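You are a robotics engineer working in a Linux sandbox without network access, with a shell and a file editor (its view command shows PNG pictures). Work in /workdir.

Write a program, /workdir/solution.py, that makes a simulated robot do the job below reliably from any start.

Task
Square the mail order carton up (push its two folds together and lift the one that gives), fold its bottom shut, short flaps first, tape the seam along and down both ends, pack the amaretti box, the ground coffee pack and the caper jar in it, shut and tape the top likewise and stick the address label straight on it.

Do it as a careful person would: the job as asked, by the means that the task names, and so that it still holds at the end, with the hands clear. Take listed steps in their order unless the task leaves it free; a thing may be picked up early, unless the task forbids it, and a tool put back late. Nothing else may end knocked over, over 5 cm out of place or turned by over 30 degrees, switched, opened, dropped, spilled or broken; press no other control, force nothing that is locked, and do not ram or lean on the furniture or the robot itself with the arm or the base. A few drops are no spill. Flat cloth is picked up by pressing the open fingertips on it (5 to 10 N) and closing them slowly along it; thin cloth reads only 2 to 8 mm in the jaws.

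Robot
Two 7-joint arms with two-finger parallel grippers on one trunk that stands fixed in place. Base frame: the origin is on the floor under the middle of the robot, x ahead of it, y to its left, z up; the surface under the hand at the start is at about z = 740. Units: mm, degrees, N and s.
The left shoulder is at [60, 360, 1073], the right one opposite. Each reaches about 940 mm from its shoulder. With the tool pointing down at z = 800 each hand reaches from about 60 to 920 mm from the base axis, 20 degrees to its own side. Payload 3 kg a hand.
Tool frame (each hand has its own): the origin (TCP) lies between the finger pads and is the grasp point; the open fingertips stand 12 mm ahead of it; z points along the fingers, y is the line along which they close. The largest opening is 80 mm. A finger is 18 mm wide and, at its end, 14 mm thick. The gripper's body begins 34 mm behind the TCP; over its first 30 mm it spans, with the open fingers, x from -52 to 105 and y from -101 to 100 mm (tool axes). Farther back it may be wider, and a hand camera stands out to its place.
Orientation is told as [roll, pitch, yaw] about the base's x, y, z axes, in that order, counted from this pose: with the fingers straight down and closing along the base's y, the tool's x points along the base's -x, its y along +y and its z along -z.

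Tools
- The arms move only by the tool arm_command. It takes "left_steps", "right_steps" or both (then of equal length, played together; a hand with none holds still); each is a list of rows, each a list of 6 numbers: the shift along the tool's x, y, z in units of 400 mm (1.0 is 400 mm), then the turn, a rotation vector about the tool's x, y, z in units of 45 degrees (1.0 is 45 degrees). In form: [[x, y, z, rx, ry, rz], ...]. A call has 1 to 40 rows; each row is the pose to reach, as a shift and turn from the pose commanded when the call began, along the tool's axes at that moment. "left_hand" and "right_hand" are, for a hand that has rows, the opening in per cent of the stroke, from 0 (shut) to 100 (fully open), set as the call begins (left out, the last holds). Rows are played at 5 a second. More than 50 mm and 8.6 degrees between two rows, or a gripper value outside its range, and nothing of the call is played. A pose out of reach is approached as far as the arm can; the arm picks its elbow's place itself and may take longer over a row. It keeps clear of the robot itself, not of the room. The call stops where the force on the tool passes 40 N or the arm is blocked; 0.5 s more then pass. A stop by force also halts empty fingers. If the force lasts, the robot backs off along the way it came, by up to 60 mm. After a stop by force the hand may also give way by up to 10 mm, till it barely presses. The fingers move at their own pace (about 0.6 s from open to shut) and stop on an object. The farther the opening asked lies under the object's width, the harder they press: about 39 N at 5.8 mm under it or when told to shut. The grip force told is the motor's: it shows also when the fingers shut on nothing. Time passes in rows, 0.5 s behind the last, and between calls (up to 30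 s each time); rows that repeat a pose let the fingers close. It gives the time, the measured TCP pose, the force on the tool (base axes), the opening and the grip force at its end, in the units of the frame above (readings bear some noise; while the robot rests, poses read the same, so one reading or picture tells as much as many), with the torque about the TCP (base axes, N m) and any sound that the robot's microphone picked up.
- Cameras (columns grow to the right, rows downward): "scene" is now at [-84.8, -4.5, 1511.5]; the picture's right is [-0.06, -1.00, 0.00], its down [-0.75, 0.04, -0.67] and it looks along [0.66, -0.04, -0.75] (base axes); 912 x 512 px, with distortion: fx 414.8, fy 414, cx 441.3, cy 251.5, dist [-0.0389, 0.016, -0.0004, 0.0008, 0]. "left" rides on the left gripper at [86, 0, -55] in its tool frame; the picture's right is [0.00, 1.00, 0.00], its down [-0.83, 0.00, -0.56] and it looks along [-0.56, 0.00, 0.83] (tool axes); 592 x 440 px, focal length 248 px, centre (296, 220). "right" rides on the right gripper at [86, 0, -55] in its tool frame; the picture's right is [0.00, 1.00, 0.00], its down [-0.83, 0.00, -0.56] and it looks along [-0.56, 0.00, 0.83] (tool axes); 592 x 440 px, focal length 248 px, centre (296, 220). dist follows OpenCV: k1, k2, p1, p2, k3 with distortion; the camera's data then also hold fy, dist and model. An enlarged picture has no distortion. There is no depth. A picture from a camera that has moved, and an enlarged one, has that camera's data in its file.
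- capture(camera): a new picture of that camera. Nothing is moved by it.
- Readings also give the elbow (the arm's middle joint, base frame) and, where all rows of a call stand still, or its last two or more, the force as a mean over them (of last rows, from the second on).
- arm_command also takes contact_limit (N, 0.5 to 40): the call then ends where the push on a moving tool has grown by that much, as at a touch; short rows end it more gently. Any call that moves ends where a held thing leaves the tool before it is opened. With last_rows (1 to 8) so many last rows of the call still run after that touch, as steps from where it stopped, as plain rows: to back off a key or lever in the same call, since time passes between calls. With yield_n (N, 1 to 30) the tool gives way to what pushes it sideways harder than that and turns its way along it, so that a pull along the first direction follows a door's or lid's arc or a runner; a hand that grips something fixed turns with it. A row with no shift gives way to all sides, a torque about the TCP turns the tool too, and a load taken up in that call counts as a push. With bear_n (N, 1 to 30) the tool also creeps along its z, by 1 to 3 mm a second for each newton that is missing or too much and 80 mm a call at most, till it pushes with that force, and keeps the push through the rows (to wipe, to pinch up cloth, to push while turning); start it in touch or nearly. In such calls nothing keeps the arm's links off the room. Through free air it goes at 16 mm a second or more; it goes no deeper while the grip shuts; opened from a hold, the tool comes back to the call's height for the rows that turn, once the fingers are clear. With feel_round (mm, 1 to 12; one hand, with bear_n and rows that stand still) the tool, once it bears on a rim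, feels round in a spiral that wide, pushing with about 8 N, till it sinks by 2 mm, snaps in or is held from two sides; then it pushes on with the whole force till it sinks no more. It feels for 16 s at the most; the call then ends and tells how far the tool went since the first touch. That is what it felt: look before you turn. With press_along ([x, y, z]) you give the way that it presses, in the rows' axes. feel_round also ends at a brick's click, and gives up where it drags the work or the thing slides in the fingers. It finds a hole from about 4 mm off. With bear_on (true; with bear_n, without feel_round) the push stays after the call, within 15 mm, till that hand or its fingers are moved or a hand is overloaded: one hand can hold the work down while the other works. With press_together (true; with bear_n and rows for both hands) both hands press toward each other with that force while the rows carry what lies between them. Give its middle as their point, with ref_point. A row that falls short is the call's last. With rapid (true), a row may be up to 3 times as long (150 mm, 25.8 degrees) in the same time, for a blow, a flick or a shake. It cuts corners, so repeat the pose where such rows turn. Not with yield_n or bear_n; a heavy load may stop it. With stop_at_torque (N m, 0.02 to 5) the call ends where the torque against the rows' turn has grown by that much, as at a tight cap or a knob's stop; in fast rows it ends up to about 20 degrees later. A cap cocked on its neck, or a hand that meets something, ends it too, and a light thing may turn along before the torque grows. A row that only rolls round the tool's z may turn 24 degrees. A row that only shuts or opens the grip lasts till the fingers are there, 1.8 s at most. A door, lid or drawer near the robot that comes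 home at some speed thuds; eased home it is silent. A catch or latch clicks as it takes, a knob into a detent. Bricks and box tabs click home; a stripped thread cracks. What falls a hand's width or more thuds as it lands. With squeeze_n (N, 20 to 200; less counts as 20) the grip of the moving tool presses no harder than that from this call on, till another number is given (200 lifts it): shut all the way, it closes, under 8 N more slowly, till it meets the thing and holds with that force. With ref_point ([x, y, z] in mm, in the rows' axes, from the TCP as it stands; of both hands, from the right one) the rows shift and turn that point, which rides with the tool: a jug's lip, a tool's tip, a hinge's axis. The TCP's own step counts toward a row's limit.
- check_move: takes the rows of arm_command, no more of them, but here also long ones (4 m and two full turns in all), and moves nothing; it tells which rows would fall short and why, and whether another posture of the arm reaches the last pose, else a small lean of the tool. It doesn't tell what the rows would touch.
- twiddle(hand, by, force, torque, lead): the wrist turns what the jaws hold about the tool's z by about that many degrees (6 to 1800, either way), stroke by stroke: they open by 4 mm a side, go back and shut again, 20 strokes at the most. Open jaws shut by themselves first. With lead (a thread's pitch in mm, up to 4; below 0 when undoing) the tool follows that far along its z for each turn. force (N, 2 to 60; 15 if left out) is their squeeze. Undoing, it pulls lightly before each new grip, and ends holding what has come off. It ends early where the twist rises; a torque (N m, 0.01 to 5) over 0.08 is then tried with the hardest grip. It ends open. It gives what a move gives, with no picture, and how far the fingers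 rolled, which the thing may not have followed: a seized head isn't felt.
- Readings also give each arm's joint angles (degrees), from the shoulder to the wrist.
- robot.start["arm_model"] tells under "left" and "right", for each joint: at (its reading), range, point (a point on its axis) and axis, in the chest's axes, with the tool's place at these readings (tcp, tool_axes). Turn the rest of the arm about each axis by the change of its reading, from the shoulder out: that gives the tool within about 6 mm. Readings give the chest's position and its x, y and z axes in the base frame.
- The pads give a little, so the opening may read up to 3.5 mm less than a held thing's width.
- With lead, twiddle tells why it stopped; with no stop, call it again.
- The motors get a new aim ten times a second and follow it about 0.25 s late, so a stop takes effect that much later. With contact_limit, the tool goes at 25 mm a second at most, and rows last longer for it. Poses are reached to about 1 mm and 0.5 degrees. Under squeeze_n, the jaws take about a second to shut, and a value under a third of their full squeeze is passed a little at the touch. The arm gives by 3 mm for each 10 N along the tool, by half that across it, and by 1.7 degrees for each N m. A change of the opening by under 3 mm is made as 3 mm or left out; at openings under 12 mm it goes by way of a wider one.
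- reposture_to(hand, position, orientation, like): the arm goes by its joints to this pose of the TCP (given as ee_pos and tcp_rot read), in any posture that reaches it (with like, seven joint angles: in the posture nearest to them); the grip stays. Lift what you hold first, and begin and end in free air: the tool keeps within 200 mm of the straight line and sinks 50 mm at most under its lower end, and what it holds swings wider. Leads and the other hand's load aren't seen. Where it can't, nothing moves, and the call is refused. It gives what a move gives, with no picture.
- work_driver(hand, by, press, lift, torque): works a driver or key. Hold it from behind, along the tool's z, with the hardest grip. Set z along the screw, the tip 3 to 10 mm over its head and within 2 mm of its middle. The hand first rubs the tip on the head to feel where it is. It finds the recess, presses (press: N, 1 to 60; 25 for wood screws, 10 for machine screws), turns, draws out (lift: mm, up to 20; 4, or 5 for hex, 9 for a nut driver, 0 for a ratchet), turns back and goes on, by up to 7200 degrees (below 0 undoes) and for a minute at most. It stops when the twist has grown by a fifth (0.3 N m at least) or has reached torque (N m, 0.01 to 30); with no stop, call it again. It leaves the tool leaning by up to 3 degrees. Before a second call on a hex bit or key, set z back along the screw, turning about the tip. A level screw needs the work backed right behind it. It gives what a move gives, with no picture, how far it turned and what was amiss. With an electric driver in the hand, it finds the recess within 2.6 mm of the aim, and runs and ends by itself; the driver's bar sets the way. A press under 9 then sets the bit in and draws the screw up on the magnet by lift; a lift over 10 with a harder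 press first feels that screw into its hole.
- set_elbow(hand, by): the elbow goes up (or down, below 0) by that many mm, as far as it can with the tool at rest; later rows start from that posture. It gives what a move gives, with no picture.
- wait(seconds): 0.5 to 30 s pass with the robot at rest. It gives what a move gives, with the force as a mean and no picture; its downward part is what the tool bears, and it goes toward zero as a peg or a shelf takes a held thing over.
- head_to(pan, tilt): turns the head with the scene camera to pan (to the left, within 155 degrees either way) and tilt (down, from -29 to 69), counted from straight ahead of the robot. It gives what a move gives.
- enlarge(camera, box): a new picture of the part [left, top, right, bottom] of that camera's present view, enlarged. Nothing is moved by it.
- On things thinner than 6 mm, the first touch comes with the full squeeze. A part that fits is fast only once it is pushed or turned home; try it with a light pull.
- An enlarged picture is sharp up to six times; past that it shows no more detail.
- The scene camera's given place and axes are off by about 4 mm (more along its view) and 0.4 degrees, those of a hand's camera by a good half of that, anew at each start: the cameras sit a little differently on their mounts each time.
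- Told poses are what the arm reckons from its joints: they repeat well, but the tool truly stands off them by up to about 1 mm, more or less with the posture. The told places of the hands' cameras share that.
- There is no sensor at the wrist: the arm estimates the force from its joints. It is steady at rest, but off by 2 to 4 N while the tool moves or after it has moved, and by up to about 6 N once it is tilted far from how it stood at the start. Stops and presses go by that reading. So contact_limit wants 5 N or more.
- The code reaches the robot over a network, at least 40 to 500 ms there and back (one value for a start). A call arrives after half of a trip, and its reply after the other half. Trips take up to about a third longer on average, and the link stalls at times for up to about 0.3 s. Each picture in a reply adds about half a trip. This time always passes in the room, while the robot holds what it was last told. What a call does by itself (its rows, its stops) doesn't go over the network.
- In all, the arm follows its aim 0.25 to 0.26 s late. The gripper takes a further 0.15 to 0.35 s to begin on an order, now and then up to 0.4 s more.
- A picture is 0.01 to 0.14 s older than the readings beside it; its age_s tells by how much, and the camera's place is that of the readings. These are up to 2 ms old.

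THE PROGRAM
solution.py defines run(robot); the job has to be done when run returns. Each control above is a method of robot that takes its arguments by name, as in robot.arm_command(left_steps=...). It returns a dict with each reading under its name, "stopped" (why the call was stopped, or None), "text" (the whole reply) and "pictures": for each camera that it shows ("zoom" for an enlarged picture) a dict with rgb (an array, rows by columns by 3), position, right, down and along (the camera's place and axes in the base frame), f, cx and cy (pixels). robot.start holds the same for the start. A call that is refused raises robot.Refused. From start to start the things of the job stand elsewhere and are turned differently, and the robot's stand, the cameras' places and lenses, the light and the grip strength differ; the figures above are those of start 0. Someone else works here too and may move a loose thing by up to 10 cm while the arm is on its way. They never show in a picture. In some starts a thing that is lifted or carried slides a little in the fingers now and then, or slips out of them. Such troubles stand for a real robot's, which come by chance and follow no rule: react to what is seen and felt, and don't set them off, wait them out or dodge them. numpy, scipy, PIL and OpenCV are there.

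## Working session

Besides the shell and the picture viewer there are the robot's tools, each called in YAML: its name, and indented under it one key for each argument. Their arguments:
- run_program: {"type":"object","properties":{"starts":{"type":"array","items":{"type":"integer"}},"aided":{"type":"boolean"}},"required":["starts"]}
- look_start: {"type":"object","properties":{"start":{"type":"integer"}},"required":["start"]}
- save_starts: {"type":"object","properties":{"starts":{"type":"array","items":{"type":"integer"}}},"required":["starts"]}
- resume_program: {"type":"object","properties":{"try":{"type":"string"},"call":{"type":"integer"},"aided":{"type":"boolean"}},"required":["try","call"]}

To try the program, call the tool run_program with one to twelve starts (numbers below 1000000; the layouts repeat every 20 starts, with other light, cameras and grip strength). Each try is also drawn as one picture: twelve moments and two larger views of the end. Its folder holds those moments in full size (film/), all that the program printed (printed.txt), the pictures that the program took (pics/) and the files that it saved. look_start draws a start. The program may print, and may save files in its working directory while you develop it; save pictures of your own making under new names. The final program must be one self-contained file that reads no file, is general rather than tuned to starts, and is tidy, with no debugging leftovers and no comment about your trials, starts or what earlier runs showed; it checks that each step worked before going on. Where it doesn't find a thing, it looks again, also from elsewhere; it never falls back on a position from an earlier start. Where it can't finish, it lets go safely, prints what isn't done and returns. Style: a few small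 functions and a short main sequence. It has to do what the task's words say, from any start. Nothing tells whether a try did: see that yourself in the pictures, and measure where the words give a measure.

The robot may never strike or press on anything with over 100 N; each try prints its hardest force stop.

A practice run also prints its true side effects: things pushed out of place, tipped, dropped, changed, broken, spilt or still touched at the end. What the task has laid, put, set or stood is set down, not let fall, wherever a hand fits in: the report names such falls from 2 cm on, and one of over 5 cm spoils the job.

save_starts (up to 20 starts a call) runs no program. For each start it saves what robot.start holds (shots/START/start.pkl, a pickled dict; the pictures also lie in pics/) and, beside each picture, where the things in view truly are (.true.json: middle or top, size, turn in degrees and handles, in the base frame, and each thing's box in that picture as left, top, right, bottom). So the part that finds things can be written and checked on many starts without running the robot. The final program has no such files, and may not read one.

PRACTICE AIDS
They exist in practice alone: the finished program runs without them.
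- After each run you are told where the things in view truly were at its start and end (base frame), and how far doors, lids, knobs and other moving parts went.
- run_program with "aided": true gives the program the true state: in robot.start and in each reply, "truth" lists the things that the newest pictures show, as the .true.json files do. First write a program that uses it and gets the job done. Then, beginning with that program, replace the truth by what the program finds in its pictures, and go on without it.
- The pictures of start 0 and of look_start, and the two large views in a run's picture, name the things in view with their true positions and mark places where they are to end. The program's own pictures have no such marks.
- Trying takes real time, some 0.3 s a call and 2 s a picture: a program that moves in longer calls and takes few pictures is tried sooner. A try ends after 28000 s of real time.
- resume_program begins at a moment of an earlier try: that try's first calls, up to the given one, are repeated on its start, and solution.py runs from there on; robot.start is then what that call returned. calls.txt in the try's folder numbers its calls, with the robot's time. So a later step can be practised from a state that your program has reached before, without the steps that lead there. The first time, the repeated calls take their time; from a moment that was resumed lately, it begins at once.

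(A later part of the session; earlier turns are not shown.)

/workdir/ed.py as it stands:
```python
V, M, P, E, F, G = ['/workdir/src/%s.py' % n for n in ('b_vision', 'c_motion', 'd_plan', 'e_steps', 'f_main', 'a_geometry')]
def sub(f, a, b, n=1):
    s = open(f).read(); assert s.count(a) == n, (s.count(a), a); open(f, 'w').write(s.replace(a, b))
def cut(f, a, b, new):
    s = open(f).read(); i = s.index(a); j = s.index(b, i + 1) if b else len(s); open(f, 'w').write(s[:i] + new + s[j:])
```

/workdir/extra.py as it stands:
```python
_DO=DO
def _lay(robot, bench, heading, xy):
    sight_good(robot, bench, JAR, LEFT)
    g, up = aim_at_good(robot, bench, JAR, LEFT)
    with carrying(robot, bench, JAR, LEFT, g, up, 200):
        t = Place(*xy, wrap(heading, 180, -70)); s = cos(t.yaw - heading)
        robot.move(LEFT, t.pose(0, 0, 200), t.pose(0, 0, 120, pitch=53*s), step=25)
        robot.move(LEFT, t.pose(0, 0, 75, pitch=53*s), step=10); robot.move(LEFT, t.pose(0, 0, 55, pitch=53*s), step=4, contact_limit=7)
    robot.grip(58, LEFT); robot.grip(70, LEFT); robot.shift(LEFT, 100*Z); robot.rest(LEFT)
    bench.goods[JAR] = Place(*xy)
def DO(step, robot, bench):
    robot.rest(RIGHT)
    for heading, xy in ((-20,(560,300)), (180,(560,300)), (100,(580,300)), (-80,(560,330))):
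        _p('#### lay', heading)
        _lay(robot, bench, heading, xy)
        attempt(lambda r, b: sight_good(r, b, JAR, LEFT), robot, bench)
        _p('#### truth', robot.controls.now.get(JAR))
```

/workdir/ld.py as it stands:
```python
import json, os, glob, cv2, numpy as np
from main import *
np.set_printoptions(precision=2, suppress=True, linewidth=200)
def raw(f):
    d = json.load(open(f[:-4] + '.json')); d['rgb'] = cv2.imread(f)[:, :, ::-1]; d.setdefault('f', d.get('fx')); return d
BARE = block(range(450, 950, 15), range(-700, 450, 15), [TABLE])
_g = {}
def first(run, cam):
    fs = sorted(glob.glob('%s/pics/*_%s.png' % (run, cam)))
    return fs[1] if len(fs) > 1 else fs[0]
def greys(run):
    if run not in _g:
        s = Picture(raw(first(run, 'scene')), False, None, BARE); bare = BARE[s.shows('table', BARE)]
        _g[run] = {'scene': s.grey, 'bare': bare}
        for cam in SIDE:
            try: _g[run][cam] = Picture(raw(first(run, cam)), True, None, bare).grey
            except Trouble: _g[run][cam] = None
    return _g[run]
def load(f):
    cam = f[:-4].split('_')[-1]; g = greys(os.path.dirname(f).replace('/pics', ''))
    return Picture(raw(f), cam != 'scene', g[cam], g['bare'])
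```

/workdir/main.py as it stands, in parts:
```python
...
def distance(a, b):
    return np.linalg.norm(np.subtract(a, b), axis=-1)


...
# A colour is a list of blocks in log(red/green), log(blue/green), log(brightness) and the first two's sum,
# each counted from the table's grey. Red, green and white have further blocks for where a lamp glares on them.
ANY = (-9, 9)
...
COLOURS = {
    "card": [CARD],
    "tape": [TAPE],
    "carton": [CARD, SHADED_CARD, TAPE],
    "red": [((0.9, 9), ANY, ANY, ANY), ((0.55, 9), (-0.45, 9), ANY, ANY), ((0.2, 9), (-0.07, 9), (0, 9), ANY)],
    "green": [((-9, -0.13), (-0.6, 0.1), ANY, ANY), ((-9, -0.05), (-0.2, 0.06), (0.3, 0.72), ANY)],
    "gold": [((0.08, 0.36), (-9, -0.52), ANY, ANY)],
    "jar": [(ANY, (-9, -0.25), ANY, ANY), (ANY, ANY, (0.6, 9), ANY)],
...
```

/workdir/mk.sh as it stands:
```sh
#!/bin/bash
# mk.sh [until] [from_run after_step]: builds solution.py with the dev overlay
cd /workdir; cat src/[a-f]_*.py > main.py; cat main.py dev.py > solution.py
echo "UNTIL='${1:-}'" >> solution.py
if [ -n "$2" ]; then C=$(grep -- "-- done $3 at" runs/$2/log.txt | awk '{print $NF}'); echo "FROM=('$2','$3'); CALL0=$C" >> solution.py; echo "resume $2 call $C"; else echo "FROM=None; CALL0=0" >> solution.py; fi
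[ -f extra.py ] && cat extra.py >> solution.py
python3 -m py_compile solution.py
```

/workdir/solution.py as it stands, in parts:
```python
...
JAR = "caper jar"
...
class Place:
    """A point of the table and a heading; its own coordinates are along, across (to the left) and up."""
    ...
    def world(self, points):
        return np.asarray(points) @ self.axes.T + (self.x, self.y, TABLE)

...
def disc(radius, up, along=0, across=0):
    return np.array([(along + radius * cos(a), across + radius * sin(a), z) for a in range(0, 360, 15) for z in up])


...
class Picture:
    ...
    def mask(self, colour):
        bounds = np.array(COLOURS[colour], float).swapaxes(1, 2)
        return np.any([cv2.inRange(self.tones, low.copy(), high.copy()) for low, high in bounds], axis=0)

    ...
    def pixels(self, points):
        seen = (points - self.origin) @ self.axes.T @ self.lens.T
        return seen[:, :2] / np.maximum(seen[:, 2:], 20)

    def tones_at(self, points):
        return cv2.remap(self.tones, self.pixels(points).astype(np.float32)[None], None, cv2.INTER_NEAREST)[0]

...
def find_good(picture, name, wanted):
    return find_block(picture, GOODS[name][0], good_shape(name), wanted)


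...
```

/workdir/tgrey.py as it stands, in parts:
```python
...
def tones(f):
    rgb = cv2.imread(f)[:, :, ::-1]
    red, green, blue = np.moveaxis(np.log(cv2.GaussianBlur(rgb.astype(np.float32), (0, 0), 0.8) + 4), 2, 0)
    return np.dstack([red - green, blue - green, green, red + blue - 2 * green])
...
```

```bash
cd /workdir; cut -c1-170 runs/113_start128/log.txt | grep -E "####|saw|TROUBLE|stand_jar|stopped" | head -70
```

```text
#### lay -20
   saw caper jar (597.4 249.4 -24.8) True err -1.6 -0.6 14.2 match 0.92
   saw caper jar (573.2 293.0 -18.0) False err 1.2 -2.0 -7.0 match 0.83
[270] stand_jar_up:880 t=564 l p[576.5 290.7 969.5] r[  0   0 -18] F[-0.4 -1.7  0.3] T[ 34  16 -13] o72.4 g0 e1384  
[276] stand_jar_up:882 t=578 l p[558.5 158.5 786.8] r[0 0 0] F[ 1.9 -0.3 -0.8] T[ 16  33 -17] o51.3 g19 e1311  
[277] stand_jar_up:883 t=579 l p[558.8 158.7 772.2] r[0 0 0] F[ 1.2 -0.5  1.9] T[-11  28   2] o51.3 g20 e1303  
[278] stand_jar_up:885 t=582 l p[558.7 158.7 772.1] r[0 0 0] F[1.3 0.  1.6] T[-10  24   2] o60.5 g0 e1303  
[281] stand_jar_up:887 t=591 l p[558.7 158.9 800.8] r[  0 -37   0] F[-2.2  0.  -2.2] T[ 19 -11 -24] o51.0 g20 e1282  
[282] stand_jar_up:888 t=592 l p[559.3 158.9 784. ] r[  0 -37   0] F[-1.   0.4  3.5] T[ 18  17 -16] o51.0 g20 e1267  
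[283] stand_jar_up:889 t=595 l p[559.  159.  782.9] r[  0 -37   0] F[-0.7  0.3  0.4] T[22 11 -8] o72.1 g0 e1267  
[284] stand_jar_up:890 t=597 l p[523.  158.6 860.8] r[  0 -37   0] F[-0.7  0.2 -1.9] T[ 26   4 -13] o72.1 g0 e1332  
   saw caper jar (548.1 156.5 -87.4) True err -0.9 -0.5 9.6 match 0.90
#### truth {'name': 'caper jar', 'centre': [549.0, 157.0, 770.0], 'size': [52.0, 52.0, 60.0], 'yaw': -7.0, 'tilt': 0, 'foot_top_z': [740.0, 800.0]}
#### lay 180
   saw caper jar (548.4 156.0 -9.1) True err -0.6 -1.0 -2.1 match 0.93
   saw caper jar (545.3 292.1 172.2) False err -3.7 -0.9 -18.8 match 0.87
[316] stand_jar_up:880 t=648 l p[542.  292.1 969.2] r[ 0  0 -8] F[-0.9 -1.4  2.1] T[19 -7 -9] o73.1 g0 e1392  
[322] stand_jar_up:882 t=662 l p[560.4 161.1 786.6] r[0 0 0] F[ 1.2 -2.7 -1. ] T[ 46   8 -15] o49.6 g20 e1312  
[323] stand_jar_up:883 t=663 l p[560.2 161.  771.7] r[0 0 0] F[ 0.8 -0.5  1.8] T[ 14  20 -15] o49.6 g19 e1303  stopped in row 4 (left hand): the force on the tool changed
[324] stand_jar_up:885 t=666 l p[560.2 161.1 771.7] r[0 0 0] F[ 0.9 -0.4  2.1] T[ 14  18 -15] o59.8 g0 e1303  
[327] stand_jar_up:887 t=675 l p[560.6 159.9 800.2] r[ 0 37  0] F[ 3.1 -2.6 -0.8] T[ 34   9 -17] o51.0 g19 e1252  
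[328] stand_jar_up:888 t=677 l p[560.6 160.4 786.9] r[ 0 37  0] F[ 4.2 -2.   0.9] T[ 17  24 -13] o51.0 g19 e1245  stopped in row 5 (left hand): the force on the tool chan
[329] stand_jar_up:889 t=679 l p[560.6 160.4 786.9] r[ 0 37  0] F[ 3.8 -2.1  1.9] T[ 19  26 -11] o72.1 g0 e1245  
[330] stand_jar_up:890 t=681 l p[596.6 160.5 865.6] r[ 0 37  0] F[ 3.5 -3.1  0.7] T[ 36  26 -26] o72.1 g0 e1258  
   saw caper jar (573.5 163.2 -13.4) True err -1.5 0.2 -42.4 match 0.92
#### truth {'name': 'caper jar', 'centre': [575.0, 163.0, 770.0], 'size': [52.0, 52.0, 60.0], 'yaw': 29.0, 'tilt': 0, 'foot_top_z': [740.0, 800.0]}
#### lay 100
   saw caper jar (575.2 163.4 -83.2) True err 0.2 0.4 -22.2 match 0.91
   saw caper jar (582.2 310.4 -254.5) False err -1.8 1.4 5.5 match 0.74
[354] stand_jar_up:880 t=720 l p[580.5 314.  969. ] r[  0   0 -75] F[ 0.2 -1.1  1.2] T[ 20  -1 -19] o73.1 g0 e1383  
[360] stand_jar_up:882 t=734 l p[559.2 158.4 787.2] r[0 0 0] F[ 1.1 -2.5 -0.7] T[33 15 -1] o51.3 g19 e1313  
[361] stand_jar_up:883 t=736 l p[558.2 159.1 771.8] r[0 0 0] F[ 1.5 -1.2 -1.1] T[20 10 10] o51.3 g19 e1305  
[362] stand_jar_up:885 t=738 l p[558.2 159.1 771.8] r[0 0 0] F[ 2.6 -0.8 -0.6] T[11 33  5] o60.5 g0 e1305  
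[365] stand_jar_up:887 t=747 l p[558.7 159.2 799.7] r[ 0 37  0] F[ 2.4 -1.  -1.8] T[ -2  17 -13] o51.7 g18 e1254  
[366] stand_jar_up:888 t=749 l p[558.3 159.3 783.1] r[ 0 37  0] F[ 4.1 -2.5  0.9] T[ 26  17 -16] o51.7 g17 e1246  
[367] stand_jar_up:889 t=751 l p[558.3 159.3 782.9] r[ 0 37  0] F[ 4.3 -2.5  1.9] T[ 24  17 -14] o71.7 g0 e1246  
[368] stand_jar_up:890 t=754 l p[594.8 159.2 860.7] r[ 0 37  0] F[ 0.9 -1.4  0.4] T[  4   4 -26] o71.7 g0 e1257  
   saw caper jar (571.7 156.9 -19.9) True err -2.3 -0.1 -17.9 match 0.92
#### truth {'name': 'caper jar', 'centre': [574.0, 157.0, 770.0], 'size': [52.0, 52.0, 60.0], 'yaw': 88.0, 'tilt': 0, 'foot_top_z': [740.0, 800.0]}
#### lay -80
   saw caper jar (574.2 155.6 73.5) True err 0.2 -1.4 -14.5 match 0.93
   saw caper jar (559.1 314.2 -82.2) False err 0.1 -2.8 6.8 match 0.75
[389] stand_jar_up:880 t=789 l p[559.1 310.  969.6] r[  0   0 -82] F[ 0.9 -1.2  0.7] T[ 30  12 -11] o73.1 g0 e1388  
[395] stand_jar_up:882 t=804 l p[558.3 158.7 787.6] r[0 0 0] F[-0.2 -2.1  0. ] T[30 13 -7] o50.3 g19 e1313  
[396] stand_jar_up:883 t=805 l p[558.7 159.4 772.4] r[0 0 0] F[ 0.2 -0.9 -1.7] T[ 8 13 11] o50.3 g19 e1303  
[397] stand_jar_up:885 t=808 l p[558.8 159.3 772.5] r[0 0 0] F[ 1.2 -1.2  0. ] T[16 35 -6] o60.5 g0 e1304  
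[400] stand_jar_up:887 t=817 l p[558.6 159.4 800.3] r[  0 -37   0] F[-2.8 -0.3 -1.5] T[ 18 -17 -21] o51.0 g19 e1282  
[401] stand_jar_up:888 t=819 l p[558.4 159.5 787.2] r[  0 -37   0] F[-0.8 -0.5  0.1] T[23 -4 17] o51.0 g19 e1271  stopped in row 5 (left hand): the force on the tool chan
[402] stand_jar_up:889 t=821 l p[558.4 159.5 787.2] r[  0 -37   0] F[-0.6 -0.7 -0.1] T[22 -2 16] o71.7 g0 e1271  
[403] stand_jar_up:890 t=823 l p[522.2 159.6 864.8] r[  0 -37   0] F[ 0.4  0.5 -0.4] T[ 22   1 -20] o71.7 g0 e1336  
   saw caper jar (542.5 158.8 54.0) True err -0.5 -1.2 -6.0 match 0.91
#### truth {'name': 'caper jar', 'centre': [543.0, 160.0, 770.0], 'size': [52.0, 52.0, 60.0], 'yaw': 150.0, 'tilt': 0, 'foot_top_z': [740.0, 800.0]}
```

```bash
cd /workdir
rm extra.py; ./mk.sh; cp final_111.py solution.py; cat > tjar.py <<'E'
from ld import *
tiles=[]
for f,xy in (('runs/111_start148/pics/295_left.png',(599,250)),('runs/111_start138/pics/350_left.png',(718,186)),('runs/111_start140/pics/398_left.png',(466,165)),('runs/111_start138/pics/324_left.png',(720,184)),('runs/111_start143/pics/328_left.png',(614,214))):
    p=load(f); rgb=cv2.imread(f)
    c=p.pixels(np.array([[*xy,790.]]))[0]
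    x,y=c.astype(int); sl=np.s_[max(y-55,0):max(y-55,0)+110,max(x-55,0):max(x-55,0)+110]
    t=p.tones[sl]; lid=p.tones_at(Place(*xy).world(np.r_[disc(5,[60]),disc(11,[60])]))
    print(f,np.percentile(lid,[5,50,95],axis=0).T.round(2).tolist(), find_good(p,JAR,lambda q:True))
    def g(v,lo,hi): return cv2.applyColorMap(np.clip((v-lo)/(hi-lo)*255,0,255).astype(np.uint8),cv2.COLORMAP_JET)
    row=[rgb[sl],g(t[...,0],-.4,.4),g(t[...,1],-1,.2),g(t[...,2],-1,1.5),np.dstack([p.mask('gold')[sl]*255]*3).astype(np.uint8)]
    tiles.append(cv2.resize(np.hstack(row),None,fx=1.3,fy=1.3,interpolation=cv2.INTER_NEAREST))
cv2.imwrite('v/m.png',np.vstack(tiles))
E
python3 tjar.py
```

```text
runs/111_start148/pics/295_left.png [[-0.07, -0.06, -0.01], [-0.43, -0.34, -0.15], [1.16, 1.21, 1.21], [-0.44, -0.4, -0.22]] None
runs/111_start138/pics/350_left.png [[0.11, 0.12, 0.13], [-0.52, -0.5, -0.48], [0.13, 0.2, 0.28], [-0.39, -0.38, -0.36]] None
runs/111_start140/pics/398_left.png [[-0.03, 0.05, 0.12], [-0.54, -0.47, -0.37], [0.59, 0.95, 1.03], [-0.45, -0.43, -0.37]] None
runs/111_start138/pics/324_left.png [[0.19, 0.2, 0.21], [-0.68, -0.67, -0.61], [0.05, 0.07, 0.09], [-0.48, -0.46, -0.42]] Place(x=np.float64(713.9635620117188), y=np.float64(189.32855224609375), yaw=np.float64(-25.536912536621088))
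runs/111_start143/pics/328_left.png [[0.07, 0.12, 0.13], [-0.6, -0.59, -0.51], [0.94, 1.02, 1.12], [-0.48, -0.46, -0.44]] Place(x=np.float64(615.6785888671875), y=np.float64(214.21490478515625), yaw=np.float64(82.61386566162108))
```

View /workdir/v/m.png

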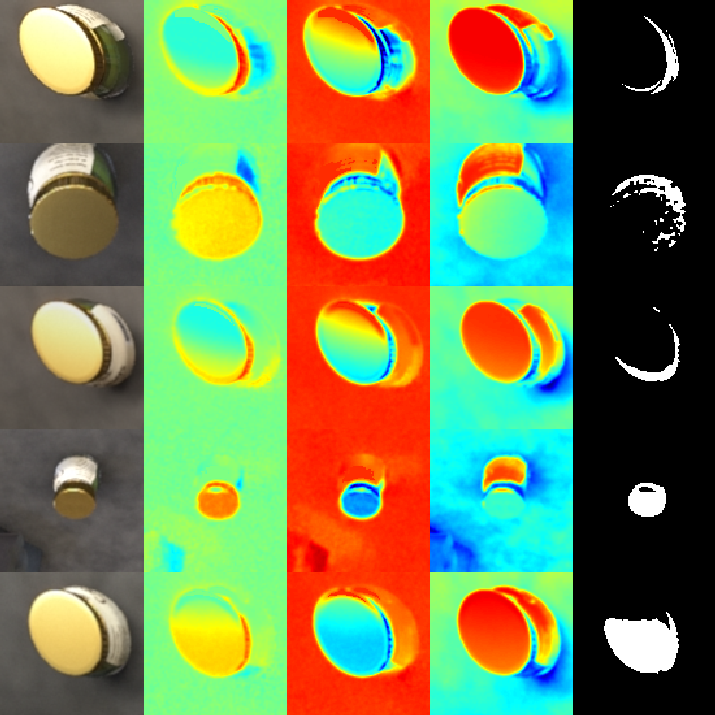

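```bash
cd /workdir; cat > tjar.py <<'E'
from ld import *
import main
old=list(COLOURS['gold']); new=old+[((0.05,0.36),(-9,-0.4),ANY,(-9,-0.31))]
gain=loss=same=0; card=[]; shifts=[]
for run in sorted(glob.glob('runs/111_start1*')+glob.glob('runs/106_start1*')):
    worst=[0,0]
    for f in sorted(glob.glob(run+'/pics/*_left.png'))[1:]:
        p=load(f); r=[]
        c=p.mask('card')|p.mask('carton')
        big=cv2.erode(cv2.morphologyEx((c|p.mask('gold')).astype(np.uint8),cv2.MORPH_OPEN,np.ones((61,61))),np.ones((3,3)))>0
        for k,col in enumerate((old,new)):
            COLOURS['gold']=col
            r.append(find_good(p,JAR,lambda q:380<q.x<900 and -400<q.y<470))
            if big.sum()>20000: worst[k]=max(worst[k],(p.mask('gold')&big).sum()/big.sum())
        COLOURS['gold']=old
        if r[0] and r[1]: same+=1; shifts.append(distance(r[0].xy,r[1].xy))
        elif r[1]: gain+=1; print('gain',f,r[1].xy)
        elif r[0]: loss+=1; print('loss',f,r[0].xy)
    card.append((run[5:],round(worst[0],3),round(worst[1],3)))
print(same,gain,loss,np.percentile(shifts,[50,90,100])); print([(a,float(b),float(c)) for a,b,c in card if c>0.02])
E
timeout 560 python3 tjar.py
```

```text
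gain runs/106_start108/pics/296_left.png [606.02 253.39]
gain runs/106_start128/pics/301_left.png [602.74 252.08]
gain runs/106_start131/pics/354_left.png [580.68 133.49]
gain runs/106_start137/pics/312_left.png [639.72 212.37]
gain runs/111_start138/pics/350_left.png [716.43 189.03]
gain runs/111_start140/pics/398_left.png [464.01 171.31]
gain runs/111_start147/pics/041_left.png [772.93 144.86]
gain runs/111_start148/pics/295_left.png [602.37 250.57]
loss runs/111_start148/pics/354_left.png [ 633.57 -144.81]
loss runs/111_start149/pics/336_left.png [ 568.08 -213.35]
153 8 2 [0.73 1.68 8.23]
[('106_start108', 0.055, 0.055), ('106_start127', 0.344, 0.345), ('106_start128', 0.037, 0.037), ('106_start131', 0.045, 0.045), ('106_start132', 0.055, 0.055), ('106_start133', 0.033, 0.033), ('106_start134', 0.028, 0.028), ('106_start136', 0.021, 0.022), ('111_start138', 0.031, 0.031), ('111_start139', 0.103, 0.103), ('111_start142', 0.083, 0.083), ('111_start143', 0.026, 0.026), ('111_start144', 0.068, 0.069), ('111_start145', 0.044, 0.044), ('111_start146', 0.029, 0.029), ('111_start147', 0.33, 0.332), ('111_start148', 0.052, 0.052)]
```

```bash
cd /workdir; python3 - <<'E'
from ed import *
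sub(V,'''"gold": [((0.08, 0.36), (-9, -0.52), ANY, ANY)],''','''"gold": [((0.08, 0.36), (-9, -0.52), ANY, ANY), ((0.05, 0.36), (-9, -0.4), ANY, (-9, -0.31))],''')
sub(V,'Red, green and white have further blocks for where a lamp glares on them.','Some have further blocks for where a lamp glares on them.')
E
./mk.sh; cp main.py solution.py; awk 'length>120' main.py; python3 -c "import solution"; cp -r src src_114
```

```text
(no output)
```

run_program:
  starts: [150,151,152,153,154,155,156,157,158,159,160,165]

```text
start 150: the program ran to its end; ended at 1025 s after 459 calls; force stops 0; side effects: amaretti box was let fall 3 cm into its place; picture: runs/114_start150/film.png
truly, at the start (base frame, mm): mail order carton middle [491.0, -32.0, 742.0], turned -84.0 degrees; amaretti box middle [415.0, 194.0, 765.0], turned 180.0 degrees; mail order carton inside top [441.0, -37.0, 818.0], turned -84.0 degrees; ground coffee pack middle [561.0, 309.0, 762.0], turned -104.0 degrees; caper jar middle [517.0, 158.0, 770.0], turned -14.0 degrees; address label middle [673.0, 139.0, 815.0], turned -57.0 degrees; carton leaflet middle [815.0, -175.0, 873.0], turned -82.0 degrees; mail order carton back top flap middle [599.0, -172.0, 751.0], turned to 0.0 degrees (shut 90.0, open 0.0); mail order carton back wall middle [505.0, -181.0, 751.0], turned to 178.0 degrees (shut 90.0, open 0.0); mail order carton front top flap middle [584.0, -23.0, 742.0], turned to 0.0 degrees (shut 90.0, open 0.0); mail order carton back bottom flap middle [412.0, -191.0, 751.0], turned to 0.0 degrees (shut 90.0, open 0.0); label feeder middle [694.0, 154.0, 777.0], turned -57.0 degrees; mail order carton left top flap middle [577.0, 11.0, 748.0], turned to 0.0 degrees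 (shut 90.0, open 0.0); mail order carton left wall middle [487.0, 3.0, 748.0], turned to 2.0 degrees (shut 90.0, open 0.0); mail order carton front bottom flap middle [397.0, -41.0, 742.0], turned to 0.0 degrees (shut 90.0, open 0.0); mail order carton left bottom flap middle [398.0, -6.0, 748.0], turned to 0.0 degrees (shut 90.0, open 0.0)
truly, at the end (base frame, mm): mail order carton middle [504.0, -160.0, 797.0], turned 22.0 degrees; amaretti box middle [477.0, -241.0, 772.0], turned 23.0 degrees; ground coffee pack middle [585.0, -195.0, 770.0], turned 23.0 degrees; caper jar middle [558.0, -275.0, 773.0], turned -41.0 degrees; address label middle [520.0, -197.0, 855.0], turned -68.0 degrees; mail order carton left top flap middle [468.0, -257.0, 849.0], turned to 89.7 degrees (shut 90.0, open 0.0); mail order carton back top flap middle [554.0, -265.0, 853.0], turned to 89.8 degrees (shut 90.0, open 0.0); mail order carton back wall middle [568.0, -300.0, 797.0], turned to 92.4 degrees (shut 90.0, open 0.0); mail order carton left wall middle [433.0, -273.0, 797.0], turned to 87.6 degrees (shut 90.0, open 0.0); red tape gun middle [681.0, -536.0, 769.0], turned 7.0 degrees; mail order carton front top flap middle [519.0, -196.0, 853.0], turned to 90.0 degrees (shut 90.0, open 0.0)
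truly, parts that move: mail order carton back top flap turns from 90 (shut) to 0 (open) degrees: 0 at the start, -105.1 to 90.3 on the way, 89.8 at the end; mail order carton back wall turns from 90 (shut) to 0 (open) degrees: 178 at the start, 45 to 178 on the way, 92.4 at the end; mail order carton front top flap turns from 90 (shut) to 0 (open) degrees: 0 at the start, -105.1 to 90.3 on the way, 90 at the end; mail order carton back bottom flap turns from 90 (shut) to 0 (open) degrees: 0 at the start, -14 to 90.4 on the way, 90 at the end; mail order carton left top flap turns from 90 (shut) to 0 (open) degrees: 0 at the start, -1.5 to 115.5 on the way, 89.7 at the end; mail order carton left wall turns from 90 (shut) to 0 (open) degrees: 2 at the start, 2 to 135 on the way, 87.6 at the end; mail order carton front bottom flap turns from 90 (shut) to 0 (open) degrees: 0 at the start, -2.1 to 90.4 on the way, 90 at the end; mail order carton left bottom flap turns from 90 (shut) to 0 (open) degrees: 0 at the start, -0.2 to 172 on the way, 89.7 at the end

start 151: the program ran to its end; ended at 1438 s after 687 calls; force stops 0; side effects: amaretti box was let fall 2 cm into its place; ground coffee pack was let fall 3 cm into its place; picture: runs/114_start151/film.png
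truly, at the start (base frame, mm): mail order carton middle [765.0, -346.0, 742.0], turned -116.0 degrees; amaretti box middle [632.0, 7.0, 765.0], turned 84.0 degrees; mail order carton inside top [721.0, -324.0, 818.0], turned -116.0 degrees; ground coffee pack middle [734.0, -74.0, 762.0], turned -1.0 degrees; caper jar middle [759.0, 24.0, 770.0], turned 147.0 degrees; address label middle [896.0, -59.0, 815.0], turned -88.0 degrees; mail order carton back bottom flap middle [615.0, -440.0, 751.0], turned to 0.0 degrees (shut 90.0, open 0.0); mail order carton right bottom flap middle [604.0, -473.0, 744.0], turned to -0.0 degrees (shut 90.0, open 0.0); mail order carton back wall middle [700.0, -481.0, 751.0], turned to 178.0 degrees (shut 90.0, open 0.0); mail order carton front bottom flap middle [681.0, -305.0, 742.0], turned to 0.0 degrees (shut 90.0, open 0.0); mail order carton left bottom flap middle [700.0, -275.0, 748.0], turned to 0.0 degrees (shut 90.0, open 0.0); label feeder middle [922.0, -58.0, 777.0], turned -88.0 degrees; mail order carton left wall middle [781.0, -314.0, 748.0], turned to 2.0 degrees (shut 90.0, open 0.0); mail order carton back top flap middle [784.0, -522.0, 751.0], turned to 0.0 degrees (shut 90.0, open 0.0)
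truly, at the end (base frame, mm): mail order carton middle [604.0, -151.0, 797.0], turned 14.0 degrees; amaretti box middle [568.0, -222.0, 772.0], turned 14.0 degrees; ground coffee pack middle [676.0, -193.0, 770.0], turned 13.0 degrees; caper jar middle [641.0, -268.0, 773.0], turned 80.0 degrees; address label middle [614.0, -193.0, 855.0], turned -76.0 degrees; mail order carton left top flap middle [554.0, -241.0, 849.0], turned to 89.8 degrees (shut 90.0, open 0.0); mail order carton back top flap middle [638.0, -262.0, 853.0], turned to 90.0 degrees (shut 90.0, open 0.0); mail order carton left wall middle [517.0, -252.0, 797.0], turned to 87.5 degrees (shut 90.0, open 0.0); mail order carton back wall middle [647.0, -299.0, 797.0], turned to 92.5 degrees (shut 90.0, open 0.0)
truly, parts that move: mail order carton back bottom flap turns from 90 (shut) to 0 (open) degrees: 0 at the start, -11.1 to 90.3 on the way, 90 at the end; mail order carton right bottom flap turns from 90 (shut) to 0 (open) degrees: -0 at the start, -0.5 to 172 on the way, 89.7 at the end; mail order carton back wall turns from 90 (shut) to 0 (open) degrees: 178 at the start, 84.3 to 178 on the way, 92.5 at the end; mail order carton front bottom flap turns from 90 (shut) to 0 (open) degrees: 0 at the start, -2.2 to 90.3 on the way, 90 at the end; mail order carton left bottom flap turns from 90 (shut) to 0 (open) degrees: 0 at the start, -0.2 to 171.6 on the way, 89.7 at the end; mail order carton left wall turns from 90 (shut) to 0 (open) degrees: 2 at the start, 2 to 95.7 on the way, 87.5 at the end; mail order carton back top flap turns from 90 (shut) to 0 (open) degrees: 0 at the start, -104 to 90.3 on the way, 90 at the end; mail order carton front top flap turns from 90 (shut) to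 0 (open) degrees: 0 at the start, -103.7 to 90.3 on the way, 90.2 at the end
tape_seam: the tape does not cover the seam and both ends
tape_seam: a pose is out of reach

start 152: the program ran to its end; ended at 1062 s after 475 calls; force stops 0; side effects: amaretti box was let fall 2 cm into its place; ground coffee pack was let fall 3 cm into its place; picture: runs/114_start152/film.png
truly, at the start (base frame, mm): mail order carton middle [726.0, -216.0, 742.0], turned -99.0 degrees; amaretti box middle [489.0, 8.0, 765.0], turned -25.0 degrees; mail order carton inside top [677.0, -208.0, 818.0], turned -99.0 degrees; ground coffee pack middle [653.0, -43.0, 762.0], turned -174.0 degrees; caper jar middle [524.0, 216.0, 770.0], turned -8.0 degrees; address label middle [792.0, 16.0, 815.0], turned -113.0 degrees; mail order carton back bottom flap middle [609.0, -349.0, 751.0], turned to 0.0 degrees (shut 90.0, open 0.0); mail order carton right bottom flap middle [608.0, -384.0, 744.0], turned to -0.0 degrees (shut 90.0, open 0.0); mail order carton back wall middle [702.0, -364.0, 751.0], turned to 178.0 degrees (shut 90.0, open 0.0); mail order carton front bottom flap middle [634.0, -201.0, 742.0], turned to 0.0 degrees (shut 90.0, open 0.0); mail order carton left bottom flap middle [643.0, -167.0, 748.0], turned to 0.0 degrees (shut 90.0, open 0.0); mail order carton left wall middle [732.0, -182.0, 748.0], turned to 2.0 degrees (shut 90.0, open 0.0); mail order carton back top flap middle [795.0, -380.0, 751.0], turned to 0.0 degrees (shut 90.0, open 0.0); red tape gun middle [615.0, -594.0, 769.0], turned 17.0 degrees; label feeder middle [816.0, 6.0, 777.0], turned -113.0 degrees; mail order carton front top flap middle [819.0, -232.0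, 742.0], turned to 0.0 degrees (shut 90.0, open 0.0)
truly, at the end (base frame, mm): mail order carton middle [522.0, -92.0, 797.0], turned 17.0 degrees; amaretti box middle [494.0, -170.0, 772.0], turned -158.0 degrees; mail order carton inside top [544.0, -166.0, 748.0], turned 17.0 degrees; ground coffee pack middle [596.0, -133.0, 770.0], turned -163.0 degrees; caper jar middle [568.0, -210.0, 773.0], turned -40.0 degrees; address label middle [534.0, -131.0, 855.0], turned -73.0 degrees; red tape gun middle [615.0, -593.0, 769.0], turned 18.0 degrees
truly, parts that move: mail order carton back bottom flap turns from 90 (shut) to 0 (open) degrees: 0 at the start, -19.7 to 90.1 on the way, 90 at the end; mail order carton right bottom flap turns from 90 (shut) to 0 (open) degrees: -0 at the start, -0 to 172 on the way, 89.7 at the end; mail order carton back wall turns from 90 (shut) to 0 (open) degrees: 178 at the start, 45 to 178 on the way, 92.5 at the end; mail order carton front bottom flap turns from 90 (shut) to 0 (open) degrees: 0 at the start, -2.1 to 90.2 on the way, 90 at the end; mail order carton left bottom flap turns from 90 (shut) to 0 (open) degrees: 0 at the start, 0 to 165.9 on the way, 89.7 at the end; mail order carton left wall turns from 90 (shut) to 0 (open) degrees: 2 at the start, 2 to 135 on the way, 87.5 at the end; mail order carton back top flap turns from 90 (shut) to 0 (open) degrees: 0 at the start, -104.8 to 90.3 on the way, 89.9 at the end; mail order carton front top flap turns from 90 (shut) to 0 (open) degrees: 0 at the start, -103.2 to 90.3 on the way, 90 at the end

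start 153: the program ran to its end; ended at 1154 s after 536 calls; force stops 0; side effects: amaretti box was let fall 3 cm into its place; ground coffee pack was let fall 3 cm into its place; picture: runs/114_start153/film.png
truly, at the start (base frame, mm): mail order carton middle [733.0, -137.0, 742.0], turned -95.0 degrees; amaretti box middle [487.0, 154.0, 765.0], turned -95.0 degrees; mail order carton inside top [684.0, -132.0, 818.0], turned -95.0 degrees; ground coffee pack middle [496.0, 27.0, 762.0], turned -168.0 degrees; caper jar middle [575.0, 182.0, 770.0], turned 153.0 degrees; address label middle [751.0, 91.0, 815.0], turned -107.0 degrees; mail order carton back bottom flap middle [627.0, -278.0, 751.0], turned to 0.0 degrees (shut 90.0, open 0.0); mail order carton right bottom flap middle [628.0, -313.0, 744.0], turned to -0.0 degrees (shut 90.0, open 0.0); mail order carton back wall middle [720.0, -286.0, 751.0], turned to 178.0 degrees (shut 90.0, open 0.0); mail order carton front bottom flap middle [640.0, -129.0, 742.0], turned to 0.0 degrees (shut 90.0, open 0.0); mail order carton left bottom flap middle [647.0, -94.0, 748.0], turned to 0.0 degrees (shut 90.0, open 0.0); label feeder middle [776.0, 84.0, 777.0], turned -107.0 degrees; mail order carton left wall middle [736.0, -102.0, 748.0], turned to 2.0 degrees (shut 90.0, open 0.0); mail order carton back top flap middle [814.0, -294.0, 751.0], turned to 0.0 degrees (shut 90.0, open 0.0)
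truly, at the end (base frame, mm): mail order carton middle [528.0, -90.0, 797.0], turned 18.0 degrees; amaretti box middle [498.0, -164.0, 772.0], turned -162.0 degrees; mail order carton inside top [552.0, -163.0, 748.0], turned 18.0 degrees; ground coffee pack middle [604.0, -128.0, 770.0], turned -163.0 degrees; caper jar middle [577.0, -207.0, 773.0], turned 121.0 degrees; address label middle [541.0, -132.0, 855.0], turned -72.0 degrees; red tape gun middle [606.0, -616.0, 769.0], turned 10.0 degrees
truly, parts that move: mail order carton back bottom flap turns from 90 (shut) to 0 (open) degrees: 0 at the start, -22.6 to 90.3 on the way, 90 at the end; mail order carton right bottom flap turns from 90 (shut) to 0 (open) degrees: -0 at the start, -0.2 to 172 on the way, 89.7 at the end; mail order carton back wall turns from 90 (shut) to 0 (open) degrees: 178 at the start, 45 to 178 on the way, 92.4 at the end; mail order carton front bottom flap turns from 90 (shut) to 0 (open) degrees: 0 at the start, -2.1 to 90.4 on the way, 90 at the end; mail order carton left bottom flap turns from 90 (shut) to 0 (open) degrees: 0 at the start, 0 to 169.4 on the way, 89.7 at the end; mail order carton left wall turns from 90 (shut) to 0 (open) degrees: 2 at the start, 2 to 135 on the way, 87.6 at the end; mail order carton back top flap turns from 90 (shut) to 0 (open) degrees: 0 at the start, -104.9 to 90.3 on the way, 89.8 at the end; mail order carton front top flap turns from 90 (shut) to 0 (open) degrees: 0 at the start, -104.9 to 90.3 on the way, 90 at the end
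tape_seam: the arm was stopped: stopped in row 5 (right hand): the held thing left the tool; the commanded pose is now the measured one
tape_seam: the arm was stopped: stopped in row 9 (right hand): the held thing left the tool; the commanded pose is now the measured one

start 154: the program ran to its end; ended at 1211 s after 601 calls; force stops 0; side effects: amaretti box was let fall 3 cm into its place; ground coffee pack was let fall 3 cm into its place; picture: runs/114_start154/film.png
truly, at the start (base frame, mm): mail order carton middle [602.0, -172.0, 742.0], turned -82.0 degrees; amaretti box middle [418.0, 41.0, 765.0], turned -80.0 degrees; mail order carton inside top [552.0, -178.0, 818.0], turned -82.0 degrees; ground coffee pack middle [526.0, 114.0, 762.0], turned 87.0 degrees; caper jar middle [555.0, 215.0, 770.0], turned 151.0 degrees; address label middle [638.0, 88.0, 815.0], turned -90.0 degrees; mail order carton back wall middle [621.0, -320.0, 751.0], turned to 178.0 degrees (shut 90.0, open 0.0); label feeder middle [664.0, 88.0, 777.0], turned -90.0 degrees; mail order carton back bottom flap middle [528.0, -332.0, 751.0], turned to 0.0 degrees (shut 90.0, open 0.0); mail order carton back top flap middle [714.0, -308.0, 751.0], turned to 0.0 degrees (shut 90.0, open 0.0); mail order carton left wall middle [597.0, -137.0, 748.0], turned to 2.0 degrees (shut 90.0, open 0.0); mail order carton front bottom flap middle [509.0, -184.0, 742.0], turned to 0.0 degrees (shut 90.0, open 0.0); mail order carton left bottom flap middle [508.0, -149.0, 748.0], turned to 0.0 degrees (shut 90.0, open 0.0); mail order carton front top flap middle [695.0, -159.0, 742.0], turned to 0.0 degrees (shut 90.0, open 0.0); mail order carton left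 top flap middle [686.0, -125.0, 748.0], turned to 0.0 degrees (shut 90.0, open 0.0); carton leaflet middle [903.0, -138.0, 873.0], turned -101.0 degrees
truly, at the end (base frame, mm): mail order carton middle [521.0, -100.0, 797.0], turned 22.0 degrees; amaretti box middle [497.0, -178.0, 772.0], turned -158.0 degrees; mail order carton inside top [550.0, -171.0, 748.0], turned 22.0 degrees; ground coffee pack middle [600.0, -136.0, 770.0], turned -158.0 degrees; caper jar middle [576.0, -213.0, 773.0], turned 127.0 degrees; address label middle [536.0, -138.0, 855.0], turned -68.0 degrees; red tape gun middle [626.0, -615.0, 769.0], turned 12.0 degrees; mail order carton left top flap middle [484.0, -196.0, 849.0], turned to 89.7 degrees (shut 90.0, open 0.0)
truly, parts that move: mail order carton back wall turns from 90 (shut) to 0 (open) degrees: 178 at the start, 79.4 to 178 on the way, 92.5 at the end; mail order carton back bottom flap turns from 90 (shut) to 0 (open) degrees: 0 at the start, -17.7 to 90 on the way, 90 at the end; mail order carton back top flap turns from 90 (shut) to 0 (open) degrees: 0 at the start, -105.3 to 90.1 on the way, 89.9 at the end; mail order carton left wall turns from 90 (shut) to 0 (open) degrees: 2 at the start, 2 to 100.6 on the way, 87.5 at the end; mail order carton front bottom flap turns from 90 (shut) to 0 (open) degrees: 0 at the start, -2.2 to 90.2 on the way, 90 at the end; mail order carton left bottom flap turns from 90 (shut) to 0 (open) degrees: 0 at the start, 0 to 167.3 on the way, 89.7 at the end; mail order carton front top flap turns from 90 (shut) to 0 (open) degrees: 0 at the start, -104.5 to 90.3 on the way, 90 at the end; mail order carton left top flap turns from 90 (shut) to 0 (open) degrees: 0 at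 the start, -1.6 to 114.5 on the way, 89.7 at the end
tape_seam: the tape does not cover the seam and both ends

start 155: the program ran to its end; ended at 1114 s after 475 calls; force stops 0; side effects: amaretti box was let fall 3 cm into its place; ground coffee pack was let fall 3 cm into its place; picture: runs/114_start155/film.png
truly, at the start (base frame, mm): mail order carton middle [650.0, -231.0, 742.0], turned -101.0 degrees; amaretti box middle [533.0, 176.0, 765.0], turned -118.0 degrees; mail order carton inside top [601.0, -221.0, 818.0], turned -101.0 degrees; ground coffee pack middle [687.0, 155.0, 762.0], turned -42.0 degrees; caper jar middle [663.0, -14.0, 770.0], turned -112.0 degrees; address label middle [787.0, 11.0, 815.0], turned -83.0 degrees; mail order carton back bottom flap middle [529.0, -360.0, 751.0], turned to 0.0 degrees (shut 90.0, open 0.0); mail order carton right bottom flap middle [527.0, -395.0, 744.0], turned to -0.0 degrees (shut 90.0, open 0.0); mail order carton back wall middle [622.0, -378.0, 751.0], turned to 178.0 degrees (shut 90.0, open 0.0); mail order carton front bottom flap middle [558.0, -213.0, 742.0], turned to 0.0 degrees (shut 90.0, open 0.0); mail order carton left bottom flap middle [568.0, -179.0, 748.0], turned to 0.0 degrees (shut 90.0, open 0.0); mail order carton back top flap middle [714.0, -396.0, 751.0], turned to 0.0 degrees (shut 90.0, open 0.0); mail order carton left wall middle [657.0, -196.0, 748.0], turned to 2.0 degrees (shut 90.0, open 0.0); mail order carton front top flap middle [742.0, -248.0, 742.0], turned to 0.0 degrees (shut 90.0, open 0.0); mail order carton left top flap middle [745.0, -213.0, 748.0], turned to 0.0 degrees (shut 90.0, open 0.0)
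truly, at the end (base frame, mm): mail order carton middle [573.0, -185.0, 797.0], turned 25.0 degrees; amaretti box middle [554.0, -263.0, 772.0], turned -156.0 degrees; ground coffee pack middle [653.0, -215.0, 770.0], turned 25.0 degrees; caper jar middle [633.0, -291.0, 773.0], turned -96.0 degrees; address label middle [590.0, -222.0, 855.0], turned -65.0 degrees; mail order carton left top flap middle [541.0, -283.0, 849.0], turned to 89.8 degrees (shut 90.0, open 0.0); mail order carton left wall middle [507.0, -300.0, 797.0], turned to 87.5 degrees (shut 90.0, open 0.0); mail order carton back top flap middle [627.0, -287.0, 853.0], turned to 90.1 degrees (shut 90.0, open 0.0); mail order carton back wall middle [643.0, -322.0, 797.0], turned to 92.5 degrees (shut 90.0, open 0.0); mail order carton front top flap middle [589.0, -220.0, 853.0], turned to 90.1 degrees (shut 90.0, open 0.0); red tape gun middle [684.0, -716.0, 769.0], turned 7.0 degrees
truly, parts that move: mail order carton back bottom flap turns from 90 (shut) to 0 (open) degrees: 0 at the start, -19.1 to 90 on the way, 90 at the end; mail order carton right bottom flap turns from 90 (shut) to 0 (open) degrees: -0 at the start, -0 to 172 on the way, 89.7 at the end; mail order carton back wall turns from 90 (shut) to 0 (open) degrees: 178 at the start, 45 to 178 on the way, 92.5 at the end; mail order carton front bottom flap turns from 90 (shut) to 0 (open) degrees: 0 at the start, -2.1 to 90 on the way, 90 at the end; mail order carton left bottom flap turns from 90 (shut) to 0 (open) degrees: 0 at the start, 0 to 166.8 on the way, 89.7 at the end; mail order carton back top flap turns from 90 (shut) to 0 (open) degrees: 0 at the start, -104.8 to 90.3 on the way, 90.1 at the end; mail order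 carton left wall turns from 90 (shut) to 0 (open) degrees: 2 at the start, 2 to 135 on the way, 87.5 at the end; mail order carton front top flap turns from 90 (shut) to 0 (open) degrees: 0 at the start, -104.3 to 90.3 on the way, 90.1 at the end

start 156: the program ran to its end; ended at 1017 s after 485 calls; force stops 0; side effects: ground coffee pack was let fall 2 cm into its place; picture: runs/114_start156/film.png
truly, at the start (base frame, mm): mail order carton middle [541.0, -185.0, 742.0], turned -94.0 degrees; amaretti box middle [386.0, 125.0, 765.0], turned -93.0 degrees; mail order carton inside top [491.0, -181.0, 818.0], turned -94.0 degrees; ground coffee pack middle [515.0, 138.0, 762.0], turned 112.0 degrees; caper jar middle [569.0, 9.0, 770.0], turned 91.0 degrees; address label middle [640.0, 143.0, 815.0], turned -110.0 degrees; label feeder middle [665.0, 134.0, 777.0], turned -110.0 degrees; mail order carton back bottom flap middle [437.0, -328.0, 751.0], turned to 0.0 degrees (shut 90.0, open 0.0); mail order carton back wall middle [531.0, -334.0, 751.0], turned to 178.0 degrees (shut 90.0, open 0.0); mail order carton front bottom flap middle [447.0, -178.0, 742.0], turned to 0.0 degrees (shut 90.0, open 0.0); mail order carton left bottom flap middle [453.0, -144.0, 748.0], turned to 0.0 degrees (shut 90.0, open 0.0); mail order carton left wall middle [543.0, -150.0, 748.0], turned to 2.0 degrees (shut 90.0, open 0.0); mail order carton back top flap middle [624.0, -341.0, 751.0], turned to 0.0 degrees (shut 90.0, open 0.0); mail order carton front top flap middle [634.0, -191.0, 742.0], turned to 0.0 degrees (shut 90.0, open 0.0); mail order carton left top flap middle [633.0, -156.0, 748.0], turned to 0.0 degrees (shut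 90.0, open 0.0)
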